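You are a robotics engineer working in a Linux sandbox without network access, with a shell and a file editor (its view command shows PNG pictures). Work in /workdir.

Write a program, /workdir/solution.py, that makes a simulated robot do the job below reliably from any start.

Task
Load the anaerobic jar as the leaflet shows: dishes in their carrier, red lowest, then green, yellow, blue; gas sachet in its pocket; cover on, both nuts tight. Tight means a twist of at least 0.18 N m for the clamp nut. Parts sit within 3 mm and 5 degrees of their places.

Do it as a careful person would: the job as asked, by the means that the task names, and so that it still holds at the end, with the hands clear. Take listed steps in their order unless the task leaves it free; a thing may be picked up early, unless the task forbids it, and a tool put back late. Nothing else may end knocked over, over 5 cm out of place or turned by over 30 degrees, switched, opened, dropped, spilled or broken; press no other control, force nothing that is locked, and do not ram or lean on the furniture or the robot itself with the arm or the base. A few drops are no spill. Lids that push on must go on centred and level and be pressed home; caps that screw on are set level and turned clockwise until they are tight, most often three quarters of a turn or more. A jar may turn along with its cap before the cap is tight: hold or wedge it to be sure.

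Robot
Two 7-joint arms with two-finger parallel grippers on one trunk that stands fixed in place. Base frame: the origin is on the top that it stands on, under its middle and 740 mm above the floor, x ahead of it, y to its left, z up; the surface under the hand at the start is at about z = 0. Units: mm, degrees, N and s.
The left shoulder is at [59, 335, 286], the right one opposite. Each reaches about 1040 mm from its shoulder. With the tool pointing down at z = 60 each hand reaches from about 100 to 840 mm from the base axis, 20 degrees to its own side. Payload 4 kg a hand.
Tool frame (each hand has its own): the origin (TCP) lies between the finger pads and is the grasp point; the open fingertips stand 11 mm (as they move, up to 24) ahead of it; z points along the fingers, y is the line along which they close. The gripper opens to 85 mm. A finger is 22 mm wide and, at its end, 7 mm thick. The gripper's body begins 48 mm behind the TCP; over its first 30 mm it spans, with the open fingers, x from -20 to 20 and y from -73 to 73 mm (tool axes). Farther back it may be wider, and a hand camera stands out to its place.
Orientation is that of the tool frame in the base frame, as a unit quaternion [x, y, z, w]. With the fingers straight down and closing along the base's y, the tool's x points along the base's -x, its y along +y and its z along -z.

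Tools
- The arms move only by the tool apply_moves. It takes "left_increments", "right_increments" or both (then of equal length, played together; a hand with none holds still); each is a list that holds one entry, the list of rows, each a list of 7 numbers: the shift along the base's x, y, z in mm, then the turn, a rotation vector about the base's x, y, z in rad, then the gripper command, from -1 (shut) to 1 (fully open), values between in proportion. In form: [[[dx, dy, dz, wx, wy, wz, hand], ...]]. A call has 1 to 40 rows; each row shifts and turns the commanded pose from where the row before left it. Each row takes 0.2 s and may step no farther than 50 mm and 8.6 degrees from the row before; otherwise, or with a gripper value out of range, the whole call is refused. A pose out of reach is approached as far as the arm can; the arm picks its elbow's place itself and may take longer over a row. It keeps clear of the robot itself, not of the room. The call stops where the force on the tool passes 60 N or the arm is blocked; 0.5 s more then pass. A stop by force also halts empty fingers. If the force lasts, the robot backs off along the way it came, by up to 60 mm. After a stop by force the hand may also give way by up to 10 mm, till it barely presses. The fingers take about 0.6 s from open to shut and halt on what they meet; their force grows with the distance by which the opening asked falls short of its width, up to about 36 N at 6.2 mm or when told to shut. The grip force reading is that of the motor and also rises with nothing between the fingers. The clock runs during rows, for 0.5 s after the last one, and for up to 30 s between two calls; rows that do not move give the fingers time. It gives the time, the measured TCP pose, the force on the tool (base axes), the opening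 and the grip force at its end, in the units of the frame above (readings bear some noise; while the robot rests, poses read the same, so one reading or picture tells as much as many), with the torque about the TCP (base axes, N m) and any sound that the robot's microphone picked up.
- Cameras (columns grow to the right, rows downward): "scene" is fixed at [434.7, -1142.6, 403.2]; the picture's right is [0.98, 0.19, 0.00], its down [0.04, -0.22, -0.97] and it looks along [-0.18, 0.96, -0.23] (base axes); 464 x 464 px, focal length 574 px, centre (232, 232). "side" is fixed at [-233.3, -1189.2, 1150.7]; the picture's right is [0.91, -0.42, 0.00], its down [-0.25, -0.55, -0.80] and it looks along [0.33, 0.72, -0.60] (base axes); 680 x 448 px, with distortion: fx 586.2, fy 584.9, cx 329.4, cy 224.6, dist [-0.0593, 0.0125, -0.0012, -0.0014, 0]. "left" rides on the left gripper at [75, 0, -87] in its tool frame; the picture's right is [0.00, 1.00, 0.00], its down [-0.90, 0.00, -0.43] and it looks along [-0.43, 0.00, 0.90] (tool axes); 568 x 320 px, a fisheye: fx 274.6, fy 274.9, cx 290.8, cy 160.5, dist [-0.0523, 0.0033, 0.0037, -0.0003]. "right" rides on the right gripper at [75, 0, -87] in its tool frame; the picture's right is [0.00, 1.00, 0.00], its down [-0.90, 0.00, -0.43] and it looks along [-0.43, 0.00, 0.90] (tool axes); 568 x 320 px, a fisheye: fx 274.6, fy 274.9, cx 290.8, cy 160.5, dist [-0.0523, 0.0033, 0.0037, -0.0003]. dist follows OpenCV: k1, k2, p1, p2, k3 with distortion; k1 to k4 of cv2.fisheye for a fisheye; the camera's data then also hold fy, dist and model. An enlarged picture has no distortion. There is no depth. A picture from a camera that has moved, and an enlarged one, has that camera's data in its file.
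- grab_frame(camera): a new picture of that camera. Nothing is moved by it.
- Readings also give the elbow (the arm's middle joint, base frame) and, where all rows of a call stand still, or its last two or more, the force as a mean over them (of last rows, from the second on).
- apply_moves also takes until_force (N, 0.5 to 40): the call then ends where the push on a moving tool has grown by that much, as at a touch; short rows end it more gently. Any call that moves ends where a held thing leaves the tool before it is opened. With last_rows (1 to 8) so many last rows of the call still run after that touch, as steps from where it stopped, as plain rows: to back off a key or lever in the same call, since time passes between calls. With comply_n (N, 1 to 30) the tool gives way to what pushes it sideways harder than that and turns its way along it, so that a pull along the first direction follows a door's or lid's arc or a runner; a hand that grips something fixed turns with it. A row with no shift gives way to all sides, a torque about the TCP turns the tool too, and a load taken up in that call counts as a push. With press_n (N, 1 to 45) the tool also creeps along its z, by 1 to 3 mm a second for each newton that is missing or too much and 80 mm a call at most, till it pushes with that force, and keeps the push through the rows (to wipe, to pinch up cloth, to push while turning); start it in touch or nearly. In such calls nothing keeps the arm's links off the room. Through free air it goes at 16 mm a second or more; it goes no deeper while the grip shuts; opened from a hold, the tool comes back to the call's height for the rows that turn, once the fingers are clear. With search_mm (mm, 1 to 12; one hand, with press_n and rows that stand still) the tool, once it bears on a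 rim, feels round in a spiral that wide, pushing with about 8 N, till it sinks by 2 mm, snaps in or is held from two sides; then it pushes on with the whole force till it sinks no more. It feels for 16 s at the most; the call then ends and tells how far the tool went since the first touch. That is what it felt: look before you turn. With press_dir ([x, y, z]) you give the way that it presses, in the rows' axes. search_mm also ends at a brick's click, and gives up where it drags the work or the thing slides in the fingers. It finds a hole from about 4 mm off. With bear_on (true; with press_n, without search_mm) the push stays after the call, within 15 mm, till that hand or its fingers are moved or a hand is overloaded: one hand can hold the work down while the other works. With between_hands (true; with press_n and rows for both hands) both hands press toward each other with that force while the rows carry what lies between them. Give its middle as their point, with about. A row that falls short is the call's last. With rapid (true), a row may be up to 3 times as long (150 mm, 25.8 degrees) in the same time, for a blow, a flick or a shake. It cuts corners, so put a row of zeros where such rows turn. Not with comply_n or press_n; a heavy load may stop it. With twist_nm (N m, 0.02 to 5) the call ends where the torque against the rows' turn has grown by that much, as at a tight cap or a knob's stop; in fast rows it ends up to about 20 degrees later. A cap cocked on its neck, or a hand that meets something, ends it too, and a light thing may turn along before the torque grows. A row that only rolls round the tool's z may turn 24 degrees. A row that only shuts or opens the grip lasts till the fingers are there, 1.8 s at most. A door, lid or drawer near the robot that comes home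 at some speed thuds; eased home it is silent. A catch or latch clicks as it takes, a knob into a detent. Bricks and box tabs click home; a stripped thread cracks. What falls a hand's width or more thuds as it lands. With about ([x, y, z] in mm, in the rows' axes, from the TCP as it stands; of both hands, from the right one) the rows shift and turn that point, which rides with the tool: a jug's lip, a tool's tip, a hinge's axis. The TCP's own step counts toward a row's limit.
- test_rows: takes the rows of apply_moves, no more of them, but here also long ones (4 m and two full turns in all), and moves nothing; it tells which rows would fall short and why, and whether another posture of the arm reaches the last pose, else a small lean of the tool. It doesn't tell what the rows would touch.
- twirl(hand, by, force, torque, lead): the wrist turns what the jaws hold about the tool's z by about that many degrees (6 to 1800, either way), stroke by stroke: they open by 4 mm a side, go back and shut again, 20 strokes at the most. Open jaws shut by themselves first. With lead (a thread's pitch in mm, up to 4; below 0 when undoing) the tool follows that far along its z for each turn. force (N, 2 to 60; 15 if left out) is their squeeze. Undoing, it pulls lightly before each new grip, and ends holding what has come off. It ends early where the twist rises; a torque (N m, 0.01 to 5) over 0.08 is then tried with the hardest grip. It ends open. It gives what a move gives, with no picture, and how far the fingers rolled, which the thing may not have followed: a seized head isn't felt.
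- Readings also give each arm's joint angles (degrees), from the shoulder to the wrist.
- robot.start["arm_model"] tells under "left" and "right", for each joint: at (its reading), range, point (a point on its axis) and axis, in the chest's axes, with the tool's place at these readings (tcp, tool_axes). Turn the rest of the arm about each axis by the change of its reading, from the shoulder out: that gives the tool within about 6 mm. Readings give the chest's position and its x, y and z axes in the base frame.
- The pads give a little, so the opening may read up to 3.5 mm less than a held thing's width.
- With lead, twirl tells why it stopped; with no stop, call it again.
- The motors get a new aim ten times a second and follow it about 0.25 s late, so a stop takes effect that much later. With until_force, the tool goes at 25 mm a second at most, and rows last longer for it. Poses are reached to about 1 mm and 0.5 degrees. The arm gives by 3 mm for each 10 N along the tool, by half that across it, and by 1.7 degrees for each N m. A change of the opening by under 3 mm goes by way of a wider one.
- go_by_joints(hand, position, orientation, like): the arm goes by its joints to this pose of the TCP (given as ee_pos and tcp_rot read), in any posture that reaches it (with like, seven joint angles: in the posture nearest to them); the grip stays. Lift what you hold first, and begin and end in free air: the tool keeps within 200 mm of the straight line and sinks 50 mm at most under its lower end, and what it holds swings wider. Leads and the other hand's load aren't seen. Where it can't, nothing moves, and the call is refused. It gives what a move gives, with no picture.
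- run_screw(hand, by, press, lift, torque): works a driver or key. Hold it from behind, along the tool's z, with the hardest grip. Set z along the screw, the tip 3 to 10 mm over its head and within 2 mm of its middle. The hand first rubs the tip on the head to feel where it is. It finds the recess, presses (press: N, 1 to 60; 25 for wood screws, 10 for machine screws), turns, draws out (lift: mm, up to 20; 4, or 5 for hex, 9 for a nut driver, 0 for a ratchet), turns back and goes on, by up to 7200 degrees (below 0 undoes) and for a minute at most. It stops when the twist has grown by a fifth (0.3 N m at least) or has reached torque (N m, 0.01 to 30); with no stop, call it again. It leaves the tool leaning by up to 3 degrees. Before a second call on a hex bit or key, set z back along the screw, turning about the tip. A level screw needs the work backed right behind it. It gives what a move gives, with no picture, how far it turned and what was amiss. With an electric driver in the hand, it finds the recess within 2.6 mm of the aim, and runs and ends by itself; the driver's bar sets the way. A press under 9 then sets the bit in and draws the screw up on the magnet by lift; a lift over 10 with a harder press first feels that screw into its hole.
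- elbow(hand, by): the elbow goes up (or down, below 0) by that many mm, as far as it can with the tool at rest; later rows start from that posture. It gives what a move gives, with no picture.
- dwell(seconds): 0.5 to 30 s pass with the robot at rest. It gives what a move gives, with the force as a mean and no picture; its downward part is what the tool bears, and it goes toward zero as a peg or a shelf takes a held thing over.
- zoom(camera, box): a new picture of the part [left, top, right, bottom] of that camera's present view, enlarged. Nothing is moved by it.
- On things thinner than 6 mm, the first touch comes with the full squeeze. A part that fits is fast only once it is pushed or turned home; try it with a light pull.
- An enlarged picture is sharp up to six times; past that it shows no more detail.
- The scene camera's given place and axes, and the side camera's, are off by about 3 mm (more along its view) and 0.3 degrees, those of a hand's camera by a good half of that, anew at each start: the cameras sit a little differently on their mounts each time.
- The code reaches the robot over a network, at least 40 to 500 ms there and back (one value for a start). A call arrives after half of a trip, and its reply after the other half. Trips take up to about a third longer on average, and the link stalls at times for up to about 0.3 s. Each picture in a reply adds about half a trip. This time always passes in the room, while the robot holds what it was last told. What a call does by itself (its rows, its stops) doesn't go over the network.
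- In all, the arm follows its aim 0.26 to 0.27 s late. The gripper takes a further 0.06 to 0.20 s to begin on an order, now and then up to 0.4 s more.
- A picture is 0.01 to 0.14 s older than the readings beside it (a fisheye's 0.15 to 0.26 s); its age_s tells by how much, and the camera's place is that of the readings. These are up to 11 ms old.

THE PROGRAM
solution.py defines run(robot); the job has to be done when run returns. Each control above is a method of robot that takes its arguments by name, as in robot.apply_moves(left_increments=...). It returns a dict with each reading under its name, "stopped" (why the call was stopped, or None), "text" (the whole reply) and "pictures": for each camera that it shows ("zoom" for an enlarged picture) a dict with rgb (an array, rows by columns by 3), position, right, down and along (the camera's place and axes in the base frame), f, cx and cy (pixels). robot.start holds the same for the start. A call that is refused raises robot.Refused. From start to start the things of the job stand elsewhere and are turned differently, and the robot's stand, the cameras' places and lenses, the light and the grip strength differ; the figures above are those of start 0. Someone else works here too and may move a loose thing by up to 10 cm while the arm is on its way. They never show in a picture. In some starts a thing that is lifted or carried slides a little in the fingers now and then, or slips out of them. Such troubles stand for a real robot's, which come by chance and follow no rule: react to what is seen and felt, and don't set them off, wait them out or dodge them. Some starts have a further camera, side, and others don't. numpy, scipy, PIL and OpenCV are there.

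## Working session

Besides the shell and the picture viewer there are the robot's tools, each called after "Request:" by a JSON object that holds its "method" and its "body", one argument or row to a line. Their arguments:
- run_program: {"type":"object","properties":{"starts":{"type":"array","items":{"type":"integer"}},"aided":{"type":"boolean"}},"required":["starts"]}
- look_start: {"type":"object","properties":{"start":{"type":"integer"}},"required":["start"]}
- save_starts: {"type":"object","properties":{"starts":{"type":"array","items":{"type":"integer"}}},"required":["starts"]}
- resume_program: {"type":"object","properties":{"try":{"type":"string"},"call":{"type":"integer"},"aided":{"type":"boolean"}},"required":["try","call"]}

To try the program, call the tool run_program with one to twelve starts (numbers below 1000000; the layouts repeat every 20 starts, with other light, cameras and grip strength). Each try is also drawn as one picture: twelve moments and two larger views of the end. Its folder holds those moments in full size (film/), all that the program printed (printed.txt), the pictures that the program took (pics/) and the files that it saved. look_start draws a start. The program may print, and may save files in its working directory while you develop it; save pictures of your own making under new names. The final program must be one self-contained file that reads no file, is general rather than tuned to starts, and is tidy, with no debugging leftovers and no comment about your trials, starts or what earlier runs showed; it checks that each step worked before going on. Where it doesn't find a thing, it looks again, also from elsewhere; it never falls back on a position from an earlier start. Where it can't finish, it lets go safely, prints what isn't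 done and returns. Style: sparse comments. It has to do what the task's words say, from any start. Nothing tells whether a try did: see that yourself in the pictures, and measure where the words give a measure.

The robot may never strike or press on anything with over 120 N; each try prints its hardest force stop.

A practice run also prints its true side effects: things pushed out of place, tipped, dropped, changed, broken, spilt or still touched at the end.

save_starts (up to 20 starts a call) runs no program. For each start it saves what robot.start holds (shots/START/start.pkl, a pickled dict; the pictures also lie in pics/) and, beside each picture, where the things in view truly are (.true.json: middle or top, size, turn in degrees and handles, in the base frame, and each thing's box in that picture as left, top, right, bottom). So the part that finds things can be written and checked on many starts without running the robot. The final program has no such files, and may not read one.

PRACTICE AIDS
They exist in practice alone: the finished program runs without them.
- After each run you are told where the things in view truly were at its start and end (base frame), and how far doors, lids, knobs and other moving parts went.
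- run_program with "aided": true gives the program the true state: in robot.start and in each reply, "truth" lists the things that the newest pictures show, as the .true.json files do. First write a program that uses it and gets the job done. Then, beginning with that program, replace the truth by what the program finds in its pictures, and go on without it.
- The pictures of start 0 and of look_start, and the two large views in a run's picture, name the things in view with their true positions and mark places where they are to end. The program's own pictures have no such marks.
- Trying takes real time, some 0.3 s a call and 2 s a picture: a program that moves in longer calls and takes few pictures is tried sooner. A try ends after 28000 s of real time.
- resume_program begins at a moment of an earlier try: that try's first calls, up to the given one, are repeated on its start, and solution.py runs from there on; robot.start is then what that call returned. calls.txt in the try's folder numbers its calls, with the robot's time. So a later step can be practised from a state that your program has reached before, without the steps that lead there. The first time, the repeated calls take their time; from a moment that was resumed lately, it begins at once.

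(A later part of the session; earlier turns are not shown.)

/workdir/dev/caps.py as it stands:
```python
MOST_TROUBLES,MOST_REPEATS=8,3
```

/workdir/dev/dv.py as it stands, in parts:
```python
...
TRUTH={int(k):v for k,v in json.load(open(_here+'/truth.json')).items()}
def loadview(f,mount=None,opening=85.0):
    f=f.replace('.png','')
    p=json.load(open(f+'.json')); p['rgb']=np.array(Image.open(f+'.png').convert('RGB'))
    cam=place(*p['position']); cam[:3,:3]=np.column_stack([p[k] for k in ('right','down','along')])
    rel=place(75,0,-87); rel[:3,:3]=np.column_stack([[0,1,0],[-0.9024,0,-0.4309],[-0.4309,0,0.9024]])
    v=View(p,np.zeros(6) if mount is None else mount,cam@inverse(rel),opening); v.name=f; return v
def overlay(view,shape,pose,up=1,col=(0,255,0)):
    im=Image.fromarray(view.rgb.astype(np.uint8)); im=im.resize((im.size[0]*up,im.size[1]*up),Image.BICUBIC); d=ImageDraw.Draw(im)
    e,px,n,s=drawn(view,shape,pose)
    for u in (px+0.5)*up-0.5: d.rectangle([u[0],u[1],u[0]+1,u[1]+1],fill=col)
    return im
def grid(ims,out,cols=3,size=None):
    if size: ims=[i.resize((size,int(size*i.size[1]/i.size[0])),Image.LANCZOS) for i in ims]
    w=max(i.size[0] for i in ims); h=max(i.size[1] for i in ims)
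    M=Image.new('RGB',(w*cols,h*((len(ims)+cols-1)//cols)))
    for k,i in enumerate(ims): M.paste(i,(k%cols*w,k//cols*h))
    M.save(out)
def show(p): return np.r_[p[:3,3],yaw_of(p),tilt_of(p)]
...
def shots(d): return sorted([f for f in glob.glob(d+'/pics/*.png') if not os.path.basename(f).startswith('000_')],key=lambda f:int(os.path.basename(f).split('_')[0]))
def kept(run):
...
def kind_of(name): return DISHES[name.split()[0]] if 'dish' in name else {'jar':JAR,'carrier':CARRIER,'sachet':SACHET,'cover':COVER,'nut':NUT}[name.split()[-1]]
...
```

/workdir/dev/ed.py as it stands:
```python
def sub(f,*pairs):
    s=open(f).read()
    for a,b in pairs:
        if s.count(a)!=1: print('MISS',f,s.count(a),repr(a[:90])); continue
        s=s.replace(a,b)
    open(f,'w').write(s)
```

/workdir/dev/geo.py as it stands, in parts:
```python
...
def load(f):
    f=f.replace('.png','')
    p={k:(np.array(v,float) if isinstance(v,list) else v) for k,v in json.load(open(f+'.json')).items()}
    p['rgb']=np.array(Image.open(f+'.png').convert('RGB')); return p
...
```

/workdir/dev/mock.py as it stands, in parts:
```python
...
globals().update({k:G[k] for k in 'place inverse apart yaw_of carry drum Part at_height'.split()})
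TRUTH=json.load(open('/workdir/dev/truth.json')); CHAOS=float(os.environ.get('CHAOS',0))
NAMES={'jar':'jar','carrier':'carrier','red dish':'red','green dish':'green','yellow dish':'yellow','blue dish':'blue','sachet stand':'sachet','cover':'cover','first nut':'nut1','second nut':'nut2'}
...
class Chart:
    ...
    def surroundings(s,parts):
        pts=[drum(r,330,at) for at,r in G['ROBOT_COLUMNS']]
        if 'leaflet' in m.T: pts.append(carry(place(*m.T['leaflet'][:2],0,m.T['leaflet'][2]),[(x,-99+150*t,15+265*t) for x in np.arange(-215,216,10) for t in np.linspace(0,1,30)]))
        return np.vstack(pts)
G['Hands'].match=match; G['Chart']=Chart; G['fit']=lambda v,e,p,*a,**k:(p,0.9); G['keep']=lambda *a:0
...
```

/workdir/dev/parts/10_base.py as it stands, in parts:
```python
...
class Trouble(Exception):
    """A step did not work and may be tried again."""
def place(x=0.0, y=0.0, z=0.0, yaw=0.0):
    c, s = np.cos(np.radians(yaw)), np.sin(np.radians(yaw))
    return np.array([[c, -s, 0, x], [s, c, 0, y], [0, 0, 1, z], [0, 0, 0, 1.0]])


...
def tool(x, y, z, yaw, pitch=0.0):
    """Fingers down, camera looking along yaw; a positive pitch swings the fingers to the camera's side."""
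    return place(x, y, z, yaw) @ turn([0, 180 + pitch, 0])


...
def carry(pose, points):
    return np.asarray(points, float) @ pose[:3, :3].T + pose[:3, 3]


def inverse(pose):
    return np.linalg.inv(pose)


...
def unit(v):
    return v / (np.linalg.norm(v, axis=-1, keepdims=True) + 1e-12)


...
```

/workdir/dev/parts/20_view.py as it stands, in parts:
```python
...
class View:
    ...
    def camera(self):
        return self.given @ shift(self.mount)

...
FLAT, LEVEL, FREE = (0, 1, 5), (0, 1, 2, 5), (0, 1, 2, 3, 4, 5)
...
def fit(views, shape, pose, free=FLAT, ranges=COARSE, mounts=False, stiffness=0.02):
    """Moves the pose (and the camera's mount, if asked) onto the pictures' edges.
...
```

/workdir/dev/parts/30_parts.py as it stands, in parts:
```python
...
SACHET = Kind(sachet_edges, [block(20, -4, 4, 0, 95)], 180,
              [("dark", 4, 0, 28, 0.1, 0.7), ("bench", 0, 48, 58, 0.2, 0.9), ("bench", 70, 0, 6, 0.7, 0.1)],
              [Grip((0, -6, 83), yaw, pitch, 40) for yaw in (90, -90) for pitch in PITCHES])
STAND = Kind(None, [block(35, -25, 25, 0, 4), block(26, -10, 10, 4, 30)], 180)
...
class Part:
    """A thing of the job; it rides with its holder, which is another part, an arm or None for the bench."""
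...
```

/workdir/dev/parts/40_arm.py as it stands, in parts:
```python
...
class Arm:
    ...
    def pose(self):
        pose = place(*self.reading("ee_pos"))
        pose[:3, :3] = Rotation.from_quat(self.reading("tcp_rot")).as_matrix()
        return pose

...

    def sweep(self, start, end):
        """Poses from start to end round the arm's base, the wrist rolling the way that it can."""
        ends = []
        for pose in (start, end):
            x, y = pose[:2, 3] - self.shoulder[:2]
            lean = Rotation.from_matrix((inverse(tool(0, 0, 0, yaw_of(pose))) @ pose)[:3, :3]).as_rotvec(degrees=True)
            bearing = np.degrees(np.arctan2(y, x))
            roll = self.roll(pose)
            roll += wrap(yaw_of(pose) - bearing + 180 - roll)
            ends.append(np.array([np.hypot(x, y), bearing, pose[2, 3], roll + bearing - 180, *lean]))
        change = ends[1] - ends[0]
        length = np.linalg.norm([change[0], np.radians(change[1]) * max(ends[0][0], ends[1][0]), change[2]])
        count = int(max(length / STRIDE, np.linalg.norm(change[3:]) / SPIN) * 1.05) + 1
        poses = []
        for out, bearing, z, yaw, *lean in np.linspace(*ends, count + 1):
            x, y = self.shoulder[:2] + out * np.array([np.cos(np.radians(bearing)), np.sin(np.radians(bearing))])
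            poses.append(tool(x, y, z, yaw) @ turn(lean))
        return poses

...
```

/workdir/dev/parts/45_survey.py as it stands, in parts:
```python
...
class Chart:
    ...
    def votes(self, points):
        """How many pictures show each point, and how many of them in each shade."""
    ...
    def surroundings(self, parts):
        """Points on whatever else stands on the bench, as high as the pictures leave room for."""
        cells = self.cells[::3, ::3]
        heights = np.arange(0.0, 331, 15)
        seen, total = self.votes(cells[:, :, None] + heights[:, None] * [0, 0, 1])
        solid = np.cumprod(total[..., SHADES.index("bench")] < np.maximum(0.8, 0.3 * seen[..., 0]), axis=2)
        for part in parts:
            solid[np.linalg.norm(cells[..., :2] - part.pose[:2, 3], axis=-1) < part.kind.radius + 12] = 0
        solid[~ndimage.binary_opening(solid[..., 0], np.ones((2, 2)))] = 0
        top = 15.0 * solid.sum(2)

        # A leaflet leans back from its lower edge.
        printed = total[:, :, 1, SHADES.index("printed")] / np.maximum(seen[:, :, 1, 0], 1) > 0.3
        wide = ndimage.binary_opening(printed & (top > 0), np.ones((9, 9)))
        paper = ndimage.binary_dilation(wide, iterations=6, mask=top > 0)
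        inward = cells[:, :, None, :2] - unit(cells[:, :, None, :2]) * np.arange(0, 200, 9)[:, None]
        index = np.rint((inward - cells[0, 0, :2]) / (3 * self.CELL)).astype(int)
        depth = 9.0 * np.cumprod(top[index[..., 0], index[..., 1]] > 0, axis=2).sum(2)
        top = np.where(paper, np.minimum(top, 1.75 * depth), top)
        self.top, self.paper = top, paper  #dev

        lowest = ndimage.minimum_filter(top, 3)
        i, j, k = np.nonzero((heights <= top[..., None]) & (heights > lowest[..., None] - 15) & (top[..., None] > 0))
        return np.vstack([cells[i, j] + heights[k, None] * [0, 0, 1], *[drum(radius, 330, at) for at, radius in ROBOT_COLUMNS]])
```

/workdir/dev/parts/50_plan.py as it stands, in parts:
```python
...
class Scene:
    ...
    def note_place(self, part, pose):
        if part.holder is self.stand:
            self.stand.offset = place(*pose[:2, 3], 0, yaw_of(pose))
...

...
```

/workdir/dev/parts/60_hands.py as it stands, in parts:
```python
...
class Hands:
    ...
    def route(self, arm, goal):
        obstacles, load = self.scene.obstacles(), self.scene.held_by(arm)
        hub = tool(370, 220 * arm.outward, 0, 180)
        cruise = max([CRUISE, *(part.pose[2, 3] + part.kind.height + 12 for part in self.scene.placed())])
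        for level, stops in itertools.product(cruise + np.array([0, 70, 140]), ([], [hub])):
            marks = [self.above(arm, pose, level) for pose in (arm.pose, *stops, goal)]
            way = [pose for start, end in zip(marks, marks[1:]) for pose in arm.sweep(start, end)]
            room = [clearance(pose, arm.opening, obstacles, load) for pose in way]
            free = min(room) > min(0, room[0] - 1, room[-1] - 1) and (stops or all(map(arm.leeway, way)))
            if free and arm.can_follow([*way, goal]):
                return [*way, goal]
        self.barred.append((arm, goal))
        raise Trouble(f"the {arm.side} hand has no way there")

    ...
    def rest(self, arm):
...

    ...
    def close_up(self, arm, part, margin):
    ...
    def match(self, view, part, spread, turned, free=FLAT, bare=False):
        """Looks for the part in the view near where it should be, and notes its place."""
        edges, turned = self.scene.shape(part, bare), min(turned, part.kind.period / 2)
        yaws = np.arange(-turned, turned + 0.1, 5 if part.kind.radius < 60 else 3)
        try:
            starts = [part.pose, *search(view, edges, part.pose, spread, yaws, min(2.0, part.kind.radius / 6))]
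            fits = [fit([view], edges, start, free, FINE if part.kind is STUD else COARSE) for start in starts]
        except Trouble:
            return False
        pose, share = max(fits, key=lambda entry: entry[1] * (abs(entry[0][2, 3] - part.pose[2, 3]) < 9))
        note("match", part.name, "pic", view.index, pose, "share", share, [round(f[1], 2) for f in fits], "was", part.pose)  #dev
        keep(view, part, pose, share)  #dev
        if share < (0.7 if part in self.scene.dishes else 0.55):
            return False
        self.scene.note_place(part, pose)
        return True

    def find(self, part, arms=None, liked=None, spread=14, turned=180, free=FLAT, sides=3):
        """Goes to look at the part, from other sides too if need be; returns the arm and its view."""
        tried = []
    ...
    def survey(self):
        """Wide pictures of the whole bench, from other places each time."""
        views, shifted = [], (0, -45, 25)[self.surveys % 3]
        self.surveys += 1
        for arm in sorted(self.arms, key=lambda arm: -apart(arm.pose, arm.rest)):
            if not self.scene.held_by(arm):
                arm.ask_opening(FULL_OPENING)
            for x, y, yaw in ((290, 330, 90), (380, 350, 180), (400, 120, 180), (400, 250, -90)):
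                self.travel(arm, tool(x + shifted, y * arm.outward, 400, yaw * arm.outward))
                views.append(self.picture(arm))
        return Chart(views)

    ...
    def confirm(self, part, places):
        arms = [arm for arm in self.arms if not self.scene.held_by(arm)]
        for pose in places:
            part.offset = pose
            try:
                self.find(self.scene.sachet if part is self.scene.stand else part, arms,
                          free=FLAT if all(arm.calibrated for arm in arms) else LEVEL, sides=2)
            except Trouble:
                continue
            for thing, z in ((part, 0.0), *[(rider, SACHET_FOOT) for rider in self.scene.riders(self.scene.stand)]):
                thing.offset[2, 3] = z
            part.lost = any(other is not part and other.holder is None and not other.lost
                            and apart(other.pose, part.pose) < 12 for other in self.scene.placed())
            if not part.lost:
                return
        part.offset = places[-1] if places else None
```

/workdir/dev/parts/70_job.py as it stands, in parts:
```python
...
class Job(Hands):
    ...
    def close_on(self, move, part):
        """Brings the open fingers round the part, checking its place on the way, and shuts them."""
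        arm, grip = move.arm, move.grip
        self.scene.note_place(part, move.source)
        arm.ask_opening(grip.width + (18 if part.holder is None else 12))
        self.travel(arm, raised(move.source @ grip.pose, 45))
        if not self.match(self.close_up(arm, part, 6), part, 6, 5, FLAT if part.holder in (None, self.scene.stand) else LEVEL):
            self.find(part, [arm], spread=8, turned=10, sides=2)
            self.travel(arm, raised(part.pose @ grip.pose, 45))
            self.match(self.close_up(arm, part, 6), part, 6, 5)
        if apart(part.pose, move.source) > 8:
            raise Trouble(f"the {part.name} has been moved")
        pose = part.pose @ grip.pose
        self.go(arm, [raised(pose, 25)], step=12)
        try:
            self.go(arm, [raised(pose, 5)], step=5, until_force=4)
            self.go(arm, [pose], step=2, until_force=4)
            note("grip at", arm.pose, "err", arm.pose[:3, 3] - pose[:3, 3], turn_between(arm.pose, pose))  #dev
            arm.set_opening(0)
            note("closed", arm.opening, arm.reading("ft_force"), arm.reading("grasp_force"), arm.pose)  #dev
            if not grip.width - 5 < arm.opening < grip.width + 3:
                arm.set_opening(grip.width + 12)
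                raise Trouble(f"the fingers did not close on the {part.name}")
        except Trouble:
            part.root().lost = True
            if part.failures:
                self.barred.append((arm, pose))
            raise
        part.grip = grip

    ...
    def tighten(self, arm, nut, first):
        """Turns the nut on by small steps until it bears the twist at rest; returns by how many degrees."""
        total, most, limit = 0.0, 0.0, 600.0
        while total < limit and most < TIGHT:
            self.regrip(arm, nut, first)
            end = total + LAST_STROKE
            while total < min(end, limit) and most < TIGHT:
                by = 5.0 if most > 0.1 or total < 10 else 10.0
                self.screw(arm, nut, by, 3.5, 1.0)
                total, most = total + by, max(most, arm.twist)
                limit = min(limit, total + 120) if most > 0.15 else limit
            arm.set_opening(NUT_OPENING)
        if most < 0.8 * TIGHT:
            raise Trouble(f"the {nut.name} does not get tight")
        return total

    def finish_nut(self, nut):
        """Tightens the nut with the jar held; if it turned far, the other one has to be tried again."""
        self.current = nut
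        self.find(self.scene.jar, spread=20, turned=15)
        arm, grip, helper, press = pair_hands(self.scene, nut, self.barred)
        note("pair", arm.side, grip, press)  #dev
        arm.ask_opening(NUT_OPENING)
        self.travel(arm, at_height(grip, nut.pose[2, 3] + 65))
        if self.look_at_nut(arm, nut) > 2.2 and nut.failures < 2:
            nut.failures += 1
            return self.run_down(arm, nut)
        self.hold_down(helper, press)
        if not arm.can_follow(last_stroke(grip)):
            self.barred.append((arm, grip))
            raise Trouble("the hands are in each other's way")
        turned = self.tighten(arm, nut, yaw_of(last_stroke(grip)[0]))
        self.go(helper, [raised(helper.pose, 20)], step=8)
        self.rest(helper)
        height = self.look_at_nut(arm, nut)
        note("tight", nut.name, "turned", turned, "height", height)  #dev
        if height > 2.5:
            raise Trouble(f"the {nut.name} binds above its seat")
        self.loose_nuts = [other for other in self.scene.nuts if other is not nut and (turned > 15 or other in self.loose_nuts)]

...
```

View /workdir/pics/m.png

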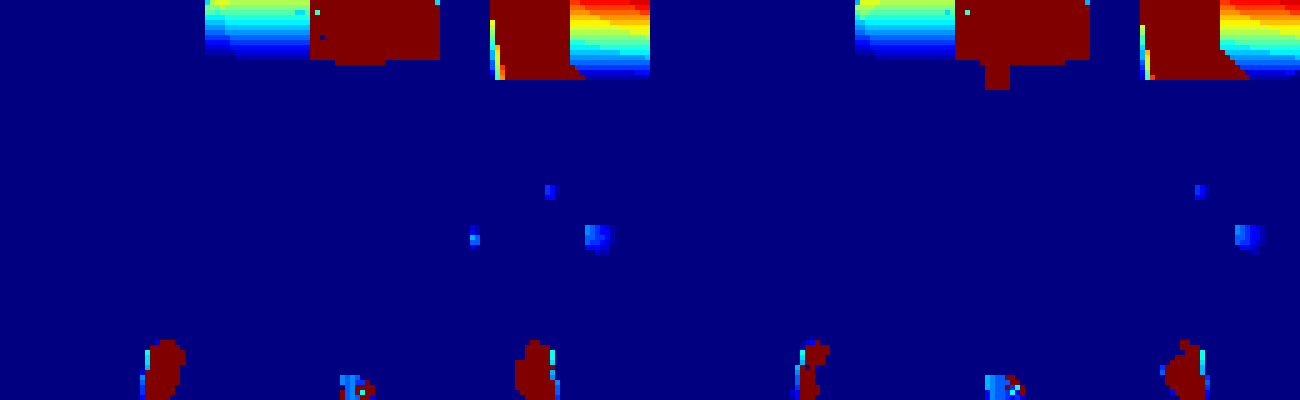

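View /workdir/pics/m2.png

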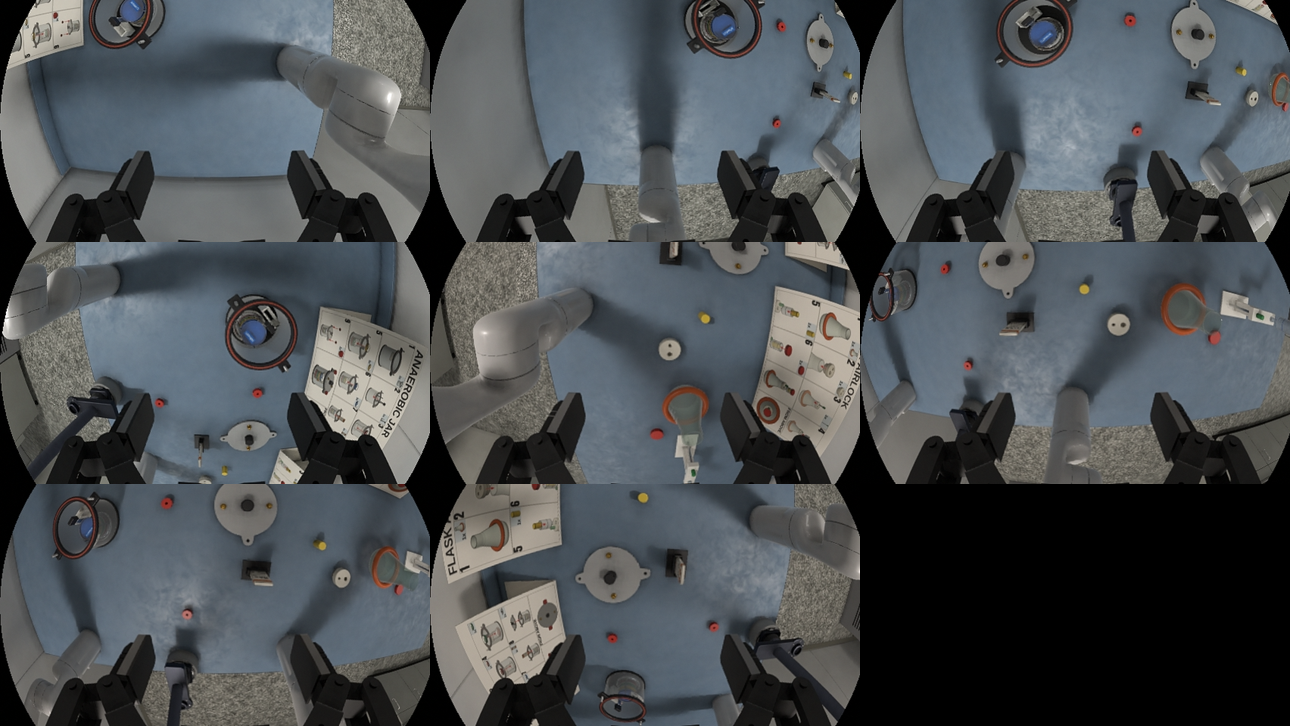

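```bash
cd /workdir/dev; for d in ../runs/*; do echo -n "$(basename $d):$(ls $d/pics/*.png 2>/dev/null | wc -l) "; done; echo; cat > t3.py <<'E'
from dv import *
ims=[]
for run,idx in (('021_start46',16),('020_start45',17),('021_start46',51)):
    k=next(k for k in kept(run) if k['index']==idx); v=k['view']
    sh=functools.partial(sachet_edges,lowest=30)
    ims.append(overlay(v,sh,k['pose']))
    T={'021_start46':place(290.8,-204.7,5,87),'020_start45':place(251,-309,5,62)}[run]
    p,s=fit([v],sh,T,LEVEL); print(show(p),s,show(k['pose']),k['share'],show(v.tool))
    ims.append(overlay(v,sh,p))
grid(ims,'../pics/m.png',4,330)
E
python3 t3.py
```

```text
002_start0:11 003_start0:17 004_start0:17 005_start0:4 006_start0:6 007_start0:12 007_start14:12 008_start0:29 008_start14:10 009_start3:7 010_start3:49 011_start3:21 012_start3:0 013_start20:10 013_start21:4 013_start22:10 013_start23:10 013_start25:10 013_start26:10 013_start27:10 013_start32:10 013_start33:10 013_start34:4 014_start15:72 015_start41:259 016_start42:68 017_start42:4 018_start43:57 019_start44:28 020_start45:81 021_start46:70 021_start47:94 
[ 292.99 -186.58    8.91   87.56    0.  ] 0.708434121140009 [ 292.8  -189.71    9.4    87.79    0.  ] 0.8091593644923676 [ 294.8  -200.6   173.6   -90.08  179.59]
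[ 252.22 -305.12    7.61   62.21    0.  ] 0.9743589743589743 [ 258.16 -295.92   19.44   62.44    0.  ] 0.9821873354874814 [ 283.5  -261.3   175.7  -119.59  179.74]
[ 291.77 -205.25    0.78   87.46    0.  ] 0.9454902810192721 [ 290.27 -194.21    5.     87.32    0.  ] 0.5742751297955908 [ 298.4  -189.3   156.     -1.95  179.59]
```

View /workdir/pics/m.png

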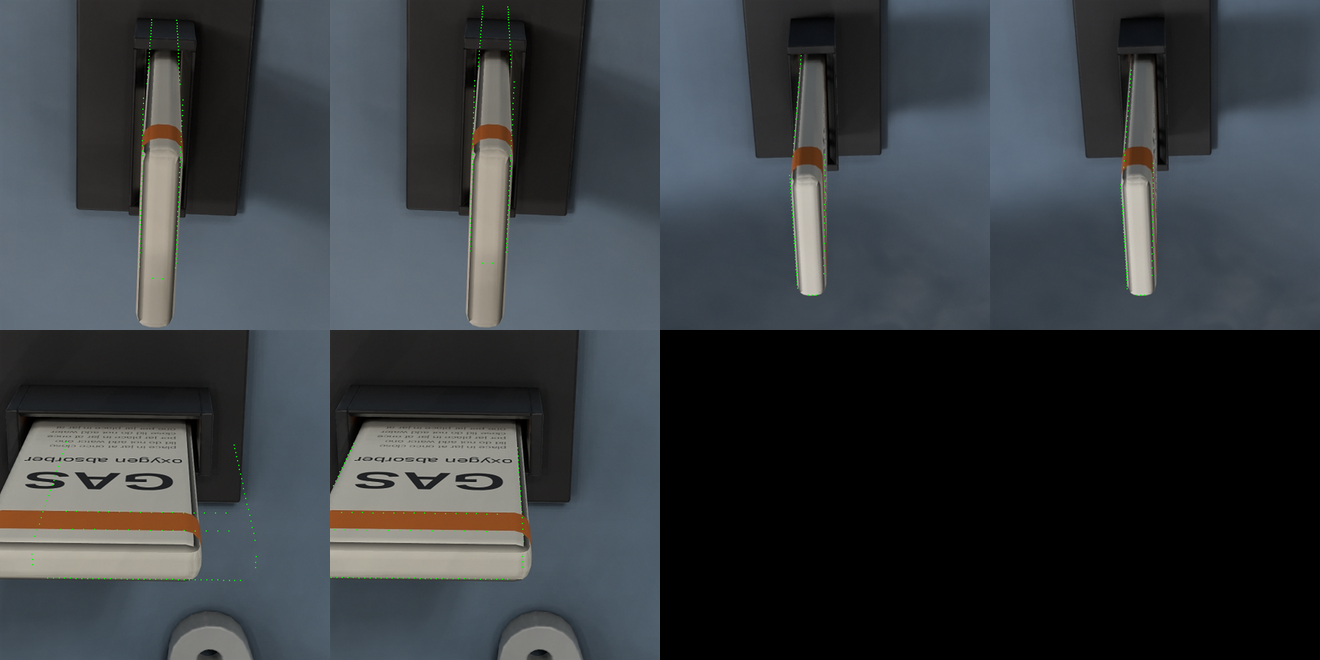

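```bash
cd /workdir/dev; cat > t4.py <<'E'
from dv import *
import sys
ims=[]
for run,first in (('014_start15',0),('015_start41',0),('016_start42',0),('018_start43',0),('019_start44',0),('020_start45',0),('021_start46',0),('021_start46',51),('021_start47',0)):
    d='../runs/'+run; S=shots(d); T=TRUTH[int(run.split('start')[1])%20]
    views=[loadview(S[i]) for i in range(first,first+8)]
    c=Chart(views); parts=[]
    for n,k in dict(jar='jar',carrier='carrier',red='red dish',green='green dish',yellow='yellow dish',blue='blue dish',sachet='sachet',cover='cover',nut1='nut',nut2='nut').items():
        p=Part(k,STAND if n=='sachet' else kind_of(k)); p.offset=place(*T[n][:2],0,T[n][2]); parts.append(p)
    c.surroundings(parts)
    seen,total=c.votes(c.cells[::3,::3]+[0,0,15])
    im=cv2.applyColorMap((c.top/345*255).astype(np.uint8),cv2.COLORMAP_JET)[...,::-1].copy()
    if 'leaflet' in T:
        for q in carry(place(*T['leaflet'][:2],0,T['leaflet'][2]),[(x,-97,0) for x in range(-210,211,18)]):
            i,j=int(round(q[0]/9)),int(round((q[1]+540)/9))
            if i<80: im[i,j]=255
    pr=total[...,7]/np.maximum(seen[...,0],1)
    im2=np.dstack([pr*255,np.minimum(seen[...,0],4)*60,c.paper*160]).astype(np.uint8)
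    ims.append(Image.fromarray(np.ascontiguousarray(np.vstack([im[::-1,::-1],im2[::-1,::-1][:30]]))).resize((130*3,110*3),Image.NEAREST))
grid(ims,'../pics/m.png',3)
E
python3 t4.py
```

```text
(no output)
```

View /workdir/pics/m.png

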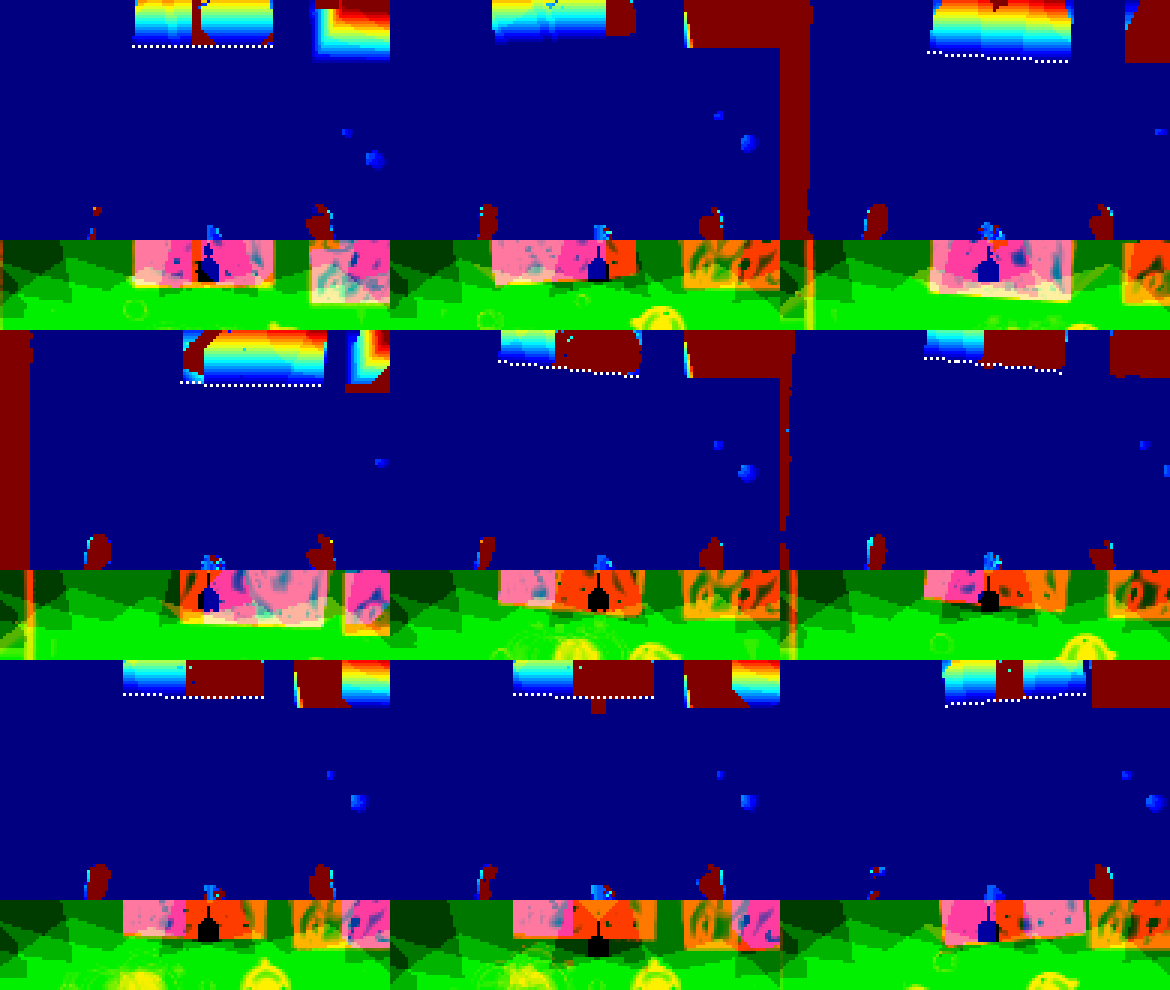

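```bash
cd /workdir/dev; python3 - <<'E'
from ed import sub
sub('parts/45_survey.py',
('''        wide = ndimage.binary_opening(printed & (top > 0), np.ones((9, 9)))
        paper = ndimage.binary_dilation(wide, iterations=6, mask=top > 0)
''','''        wide = ndimage.uniform_filter(1.0 * (printed & (top > 0)), 9) > 0.62
        paper = ndimage.binary_dilation(wide, np.ones((3, 3)), iterations=9, mask=top > 0)
'''))
sub('parts/60_hands.py',
("(400, 250, -90))","(400, 190, -90))"),
('''        hub = tool(370, 220 * arm.outward, 0, 180)
''','''        detours = [[], [arm.drawn_in(arm.pose), arm.drawn_in(goal)], [tool(370, 220 * arm.outward, 0, 180)]]
'''),
("cruise + np.array([0, 70, 140]), ([], [hub])):","cruise + np.array([0, 70, 140]), detours):"),
("and (stops or all(map(arm.leeway, way)))","and (stops is detours[-1] or all(map(arm.leeway, way)))"),
('''        self.scene.note_place(part, pose)
        return True
''','''        self.scene.note_place(part, pose)
        x, y, _ = np.abs(carry(inverse(pose), view.camera[:3, 3]))
        edge_on = part.kind is SACHET and y < 0.6 * (x - 15)
        return not edge_on
'''),
("else LEVEL, sides=2)","else LEVEL)"))
sub('parts/40_arm.py',
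('''    def sweep(self, start, end):''','''    def drawn_in(self, pose):
        """The pose brought in towards the shoulder, clear of the far side of the bench."""
        out = pose[:2, 3] - self.shoulder[:2]
        return place(*(-unit(out) * max(0.0, np.linalg.norm(out) - 420))) @ pose

    def sweep(self, start, end):'''))
sub('parts/70_job.py',
('''        if not self.match(self.close_up(arm, part, 6), part, 6, 5, FLAT if part.holder in (None, self.scene.stand) else LEVEL):
            self.find(part, [arm], spread=8, turned=10, sides=2)
''','''        if not self.match(self.close_up(arm, part, 12), part, 13, 5, FLAT if part.holder in (None, self.scene.stand) else LEVEL):
            self.find(part, [arm], spread=25, turned=30, sides=2)
'''),
('''        """Turns the nut on by small steps until it bears the twist at rest; returns by how many degrees."""''',
 '''        """Turns the nut on by small steps until it bears the twist at rest."""'''),
("by = 5.0 if most > 0.1 or total < 10 else 10.0","by = 4.0 if most > 0.1 or total < 10 else 8.0"),
('''            raise Trouble(f"the {nut.name} does not get tight")
        return total
''','''            raise Trouble(f"the {nut.name} does not get tight")
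'''),
('''        """Tightens the nut with the jar held; if it turned far, the other one has to be tried again."""''','''        """Tightens the nut while the other hand holds the jar."""'''),
("turned = self.tighten(","self.tighten("),
('''"turned", turned, "height", height)''','''"height", height)'''),
('''        self.loose_nuts = [other for other in self.scene.nuts if other is not nut and (turned > 15 or other in self.loose_nuts)]''','''        self.loose_nuts.remove(nut)'''))
sub('mock.py',
('''        return np.vstack(pts)''','''        if os.environ.get('PESS'):
            L=m.T.get('leaflet',[710,0,-90]); pts.append(carry(place(*L[:2],0,L[2]),[(x,y,z) for x in np.arange(-215,216,10) for y in (-99,-60,-20) for z in range(0,346,15)]))
            pts.append([(x,y,z) for x in (575,610,650) for y in range(-540,-250,10) for z in range(0,346,15)])
            pts.append([(x,530,z) for x in range(0,720,10) for z in range(0,346,15)])
        return np.vstack(pts)'''))
E
python3 t4.py; ./build_dev.sh caps.py; export PESS=1; (timeout 550 python3 mock.py 0 1 2 3 4 5 6 7 8 9 > /tmp/m1.txt 2>&1 &  timeout 550 python3 mock.py 10 11 12 13 14 15 16 17 18 19 > /tmp/m2.txt 2>&1; wait); cat /tmp/m1.txt /tmp/m2.txt | cut -c1-130 | tr '\n' ' ' | sed 's/==/\n/g'
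```

```text
 0 The jar is loaded and closed.    True 958 s 74 pics 649 calls 3 detours 0 15 [] 
 1 The jar is loaded and closed.    True 884 s 72 pics 558 calls 2 detours 0 12 [] 
 2 Trying again: the hand has no room to turn the nut. Trying again: the hand has no room to turn the nut. Trying again: the hand has no room to turn the nut. Not done: the second nut is not in its place; the first nut is not tight; the second nut is not tight.    False 730 s 71 pics 472 calls 3 detours 0 11 [] 
 3 The jar is loaded and closed.    True 848 s 70 pics 538 calls 1 detours 0 12 [] 
 4 Trying again: no grip takes the second nut to its place. Trying again: no grip takes the second nut to its place. Trying again: no grip takes the second nut to its place. Not done: the second nut is not in its place; the first nut is not tight; the second nut is not tight.    False 672 s 63 pics 430 calls 9 detours 0 11 [] 
 5 The jar is loaded and closed.    True 873 s 72 pics 552 calls 2 detours 0 11 [] 
 6 The jar is loaded and closed.    True 926 s 74 pics 580 calls 2 detours 1 18 [] 
 7 The jar is loaded and closed.    True 919 s 74 pics 573 calls 3 detours 0 16 [] 
 8 The jar is loaded and closed.    True 936 s 76 pics 588 calls 4 detours 0 18 [] 
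 9 Trying again: no grip takes the carrier to its place. Trying again: no grip takes the carrier to its place. Trying again: no grip takes the carrier to its place. Not done: the carrier is not in its place; the sachet is not in its place; the cover is not in its place; the first nut is not in     False 324 s 42 pics 225 calls 7 detours 0 7 [] 
 10 The jar is loaded and closed.    True 859 s 70 pics 541 calls 1 detours 0 14 [] 
 11 The jar is loaded and closed.    True 938 s 76 pics 593 calls 4 detours 0 17 [] 
 12 The jar is loaded and closed.    True 930 s 74 pics 587 calls 2 detours 1 16 [] 
 13 The jar is loaded and closed.    True 920 s 76 pics 588 calls 4 detours 0 15 [] 
 14 Trying again: not found: red dish, green dish, yellow dish, carrier. Trying again: the right hand has no way there. Trying again: the right hand has no way there. Trying again: the right hand has no way there. Not done: the red dish is not in its place; the green dish is not in its place; the yellow dish is not in its place; the blue dish    False 144 s 29 pics 113 calls 0 detours 0 8 [] 
 15 The jar is loaded and closed.    True 929 s 74 pics 582 calls 3 detours 0 15 [] 
 16 The jar is loaded and closed.    True 914 s 72 pics 603 calls 2 detours 0 17 [] 
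 17 Trying again: no grip takes the second nut to its place. Trying again: no grip takes the second nut to its place. Trying again: no grip takes the second nut to its place. Not done: the second nut is not in its place; the first nut is not tight; the second nut is not tight.    False 651 s 63 pics 423 calls 9 detours 0 14 [] 
 18 The jar is loaded and closed.    True 857 s 70 pics 575 calls 1 detours 0 13 [] 
 19 Trying again: no grip takes the second nut to its place. Trying again: no grip takes the second nut to its place. Trying again: no grip takes the second nut to its place. Not done: the second nut is not in its place; the first nut is not tight; the second nut is not tight.    False 601 s 59 pics 390 calls 7 detours 0 11 [] 
```

View /workdir/pics/m.png

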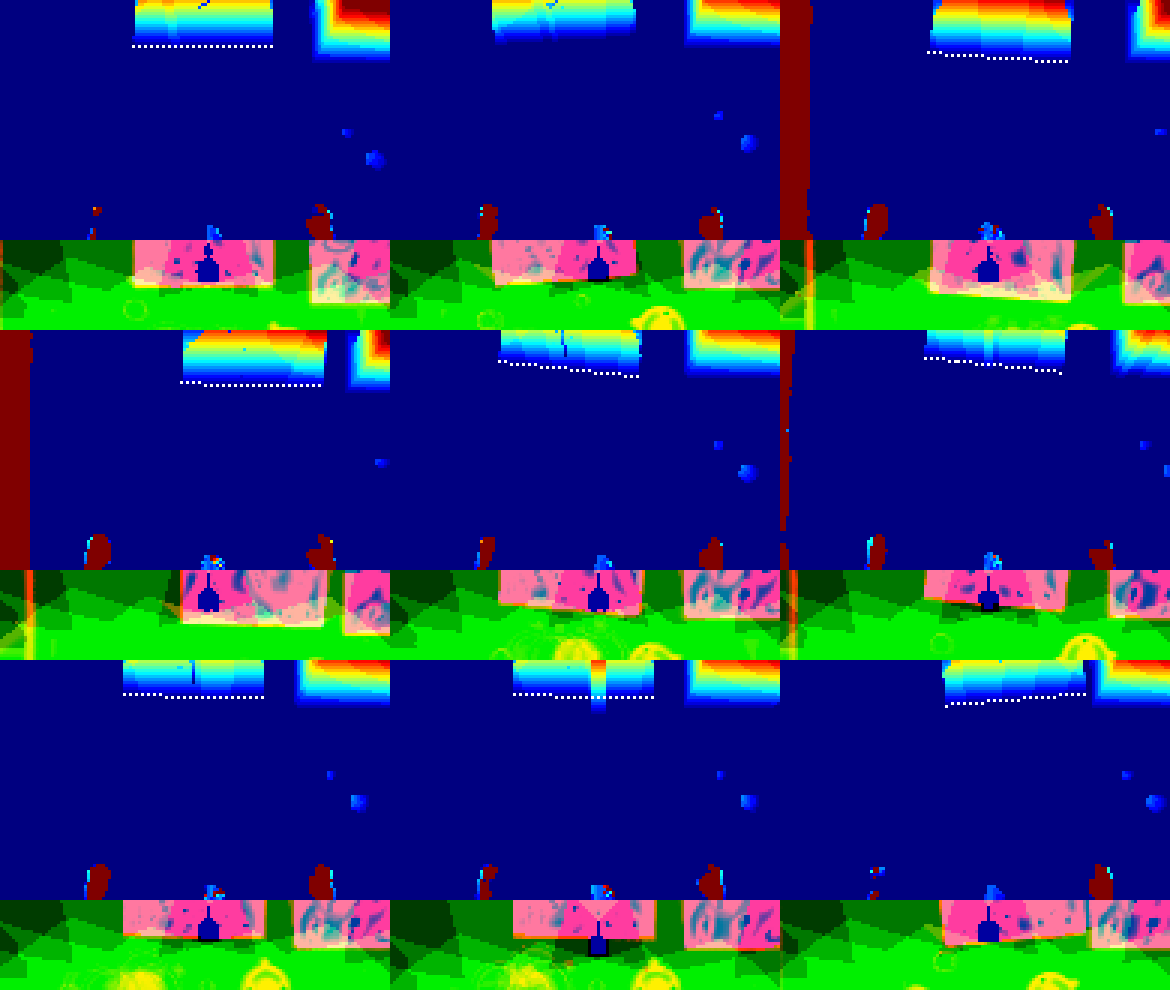

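```bash
cd /workdir/dev; python3 - <<'E'
from ed import sub
sub('mock.py',("[(x,-99+150*t,15+265*t)","[(x,-99-float(os.environ.get('NEAR',0))+150*t,15+265*t)"))
import json
T=json.load(open('truth.json'))
for k in T: print(k,T[k]['jar'],T[k].get('leaflet'), end=' | ')
E
echo; for n in 15 35; do export NEAR=$n; (timeout 250 python3 mock.py 2 4 9 > /tmp/m1.txt 2>&1 &  timeout 250 python3 mock.py 14 17 19 > /tmp/m2.txt 2>&1; wait); cat /tmp/m1.txt /tmp/m2.txt | uniq | cut -c1-70 | tr '\n' ' ' | sed 's/==/\n/g'; echo; done
```

```text
0 [371.0, 59.0, 155.0] [645.0, 28.0, -82.0] | 1 [367.0, 107.0, 70.0] None | 2 [381.0, -76.0, 176.0] [639.0, -40.0, -94.0] | 3 [348.0, -30.0, -172.0] [648.0, -134.0, -91.0] | 4 [444.0, 69.0, 177.0] [694.0, 80.0, -96.0] | 5 [349.0, 13.0, -84.0] [707.0, -26.0, -96.0] | 6 [436.0, 204.0, -51.0] [703.0, 42.0, -91.0] | 7 [360.0, 50.0, -90.0] [694.0, -72.0, -85.0] | 8 [300.0, 86.0, -93.0] [662.0, 60.0, -88.0] | 9 [459.0, 85.0, -95.0] [654.0, 29.0, -90.0] | 10 [427.0, 9.0, -88.0] [677.0, -22.0, -81.0] | 11 [331.0, -30.0, -88.0] [682.0, -124.0, -91.0] | 12 [318.0, -47.0, 24.0] [692.0, -7.0, -95.0] | 13 [321.0, 37.0, -89.0] [636.0, -54.0, -90.0] | 14 [425.0, 134.0, -89.0] [575.0, -116.0, -128.0] | 15 [381.0, 25.0, 112.0] [672.0, 14.0, -90.0] | 16 [326.0, -7.0, 172.0] [610.0, -65.0, -93.0] | 17 [449.0, -83.0, -173.0] [682.0, -107.0, -88.0] | 18 [361.0, -16.0, -5.0] [657.0, -150.0, -86.0] | 19 [398.0, -47.0, 170.0] [632.0, -178.0, -89.0] | 

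 2 The jar is loaded and closed.    True 915 s 74 pics 579 calls 3 detours 0 14 [] 
 4 The jar is loaded and closed.    True 919 s 74 pics 580 calls 3 detours 0 14 [] 
 9 The jar is loaded and closed.    True 858 s 70 pics 544 calls 1 detours 0 12 [] 
 14 The jar is loaded and closed.    True 890 s 70 pics 553 calls 0 detours 1 16 [] 
 17 The jar is loaded and closed.    True 914 s 76 pics 584 calls 4 detours 0 16 [] 
 19 The jar is loaded and closed.    True 800 s 68 pics 517 calls 0 detours 0 11 [] 

 2 The jar is loaded and closed.    True 915 s 74 pics 579 calls 3 detours 0 16 [] 
 4 The jar is loaded and closed.    True 919 s 74 pics 580 calls 3 detours 0 15 [] 
 9 The jar is loaded and closed.    True 858 s 70 pics 544 calls 1 detours 0 11 [] 
 14 The jar is loaded and closed.    True 891 s 70 pics 553 calls 0 detours 1 15 [] 
 17 The jar is loaded and closed.    True 928 s 76 pics 591 calls 4 detours 0 15 [] 
 19 The jar is loaded and closed.    True 782 s 68 pics 509 calls 0 detours 0 12 [] 
```

Request:
{"method": "run_program", "body": {
  "starts": [49,57]
}}

```text
start 49: the program ran to its end; ended at 628 s after 390 calls; force stops 0; side effects: anaer carrier is still touched; picture: runs/022_start49/film.png
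truly, at the start (base frame, mm): anaerobic jar middle [459.0, 85.0, 69.0], turned -95.0 degrees; dish carrier middle [314.0, 145.0, 50.0], turned -174.0 degrees; culture dish middle [430.0, 397.0, 8.0], turned -60.0 degrees; culture dish middle [456.0, 279.0, 8.0], turned -91.0 degrees; culture dish middle [221.0, 267.0, 8.0], turned -174.0 degrees; culture dish middle [286.0, -32.0, 8.0], turned 1.0 degrees; gas sachet middle [272.0, -183.0, 53.0], turned -84.0 degrees; jar cover middle [438.0, -171.0, 18.0], turned -104.0 degrees; clamp nut middle [170.0, 74.0, 9.0], turned 157.0 degrees; clamp nut middle [222.0, -74.0, 9.0], turned 86.0 degrees; jar leaflet middle [654.0, 29.0, 133.0], turned -90.0 degrees; sachet stand middle [272.0, -183.0, 15.0], turned -84.0 degrees
truly, at the end (base frame, mm): anaerobic jar middle [459.0, 85.0, 69.0], turned -95.0 degrees; dish carrier middle [282.0, 141.0, 53.0], turned -34.0 degrees; culture dish middle [282.0, 135.0, 14.0], turned -40.0 degrees; culture dish middle [281.0, 138.0, 29.0], turned -42.0 degrees; culture dish middle [279.0, 141.0, 43.0], turned -55.0 degrees; culture dish middle [278.0, 142.0, 58.0], turned -49.0 degrees; gas sachet middle [272.0, -183.0, 53.0], turned -84.0 degrees; jar cover middle [438.0, -171.0, 18.0], turned -104.0 degrees; clamp nut middle [170.0, 74.0, 9.0], turned 157.0 degrees; clamp nut middle [222.0, -74.0, 9.0], turned 86.0 degrees; sachet stand middle [272.0, -183.0, 15.0], turned -84.0 degrees; jar leaflet middle [654.0, 29.0, 133.0], turned -90.0 degrees; silicone bung middle [290.0, -440.0, 16.0], turned -90.0 degrees; float bell middle [370.0, -360.0, 18.0], turned -90.0 degrees; fermentation flask middle [340.0, -600.0, 83.0], turned -90.0 degrees
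Trying again: the carrier slipped out of the fingers.
Trying again: the carrier did not come to its seat.
Trying again: the carrier does not sit right.
Trying again: the carrier did not come to its seat.
Trying again: something is in the way of the carrier.
Trying again: something is in the way of the carrier.
Trying again: something is in the way of the carrier.
While clearing away: something is in the way of the carrier.
While clearing away: something is in the way of the carrier.
While clearing away: something is in the way of the carrier.
While clearing away: something is in the way of the carrier.
While clearing away: something is in the way of the carrier.
While clearing away: something is in the way of the carrier.
Not done: the carrier is not in its place; the sachet is not in its place; the cover is not in its place; the first nut is not in its place; the second nut is n

start 57: the program ran to its end; ended at 899 s after 492 calls; force stops 0; side effects: none; picture: runs/022_start57/film.png
truly, at the start (base frame, mm): anaerobic jar middle [449.0, -83.0, 69.0], turned -173.0 degrees; dish carrier middle [404.0, 321.0, 50.0], turned -78.0 degrees; culture dish middle [208.0, 411.0, 8.0], turned -125.0 degrees; culture dish middle [288.0, -47.0, 8.0], turned 90.0 degrees; culture dish middle [268.0, 205.0, 8.0], turned -89.0 degrees; culture dish middle [62.0, -112.0, 8.0], turned -34.0 degrees; gas sachet middle [299.0, -164.0, 53.0], turned -103.0 degrees; jar cover middle [461.0, -306.0, 18.0], turned -83.0 degrees; clamp nut middle [391.0, 221.0, 9.0], turned -22.0 degrees; clamp nut middle [178.0, -295.0, 9.0], turned 102.0 degrees; sachet stand middle [299.0, -164.0, 15.0], turned -103.0 degrees; jar leaflet middle [682.0, -107.0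, 133.0], turned -88.0 degrees
truly, at the end (base frame, mm): anaerobic jar middle [448.0, -82.0, 69.0], turned -173.0 degrees; dish carrier middle [448.0, -72.0, 58.0], turned -171.0 degrees; culture dish middle [448.0, -68.0, 19.0], turned -173.0 degrees; culture dish middle [448.0, -68.0, 33.0], turned -173.0 degrees; culture dish middle [448.0, -68.0, 48.0], turned -174.0 degrees; culture dish middle [447.0, -68.0, 63.0], turned -173.0 degrees; gas sachet middle [452.0, -121.0, 56.0], turned 7.0 degrees; jar cover middle [447.0, -81.0, 137.0], turned 7.0 degrees; clamp nut middle [391.0, 221.0, 9.0], turned -22.0 degrees; clamp nut middle [365.0, -93.0, 136.0], turned -153.0 degrees; float bell middle [370.0, -460.0, 18.0], turned -90.0 degrees; silicone bung middle [290.0, -540.0, 16.0], turned -90.0 degrees
Trying again: the blue dish is not where it was expected.
Trying again: no grip takes the second nut to its place.
Trying again: no grip takes the second nut to its place.
Trying again: no grip takes the second nut to its place.
Not done: the second nut is not in its place; the first nut is not tight; the second nut is not tight.
```

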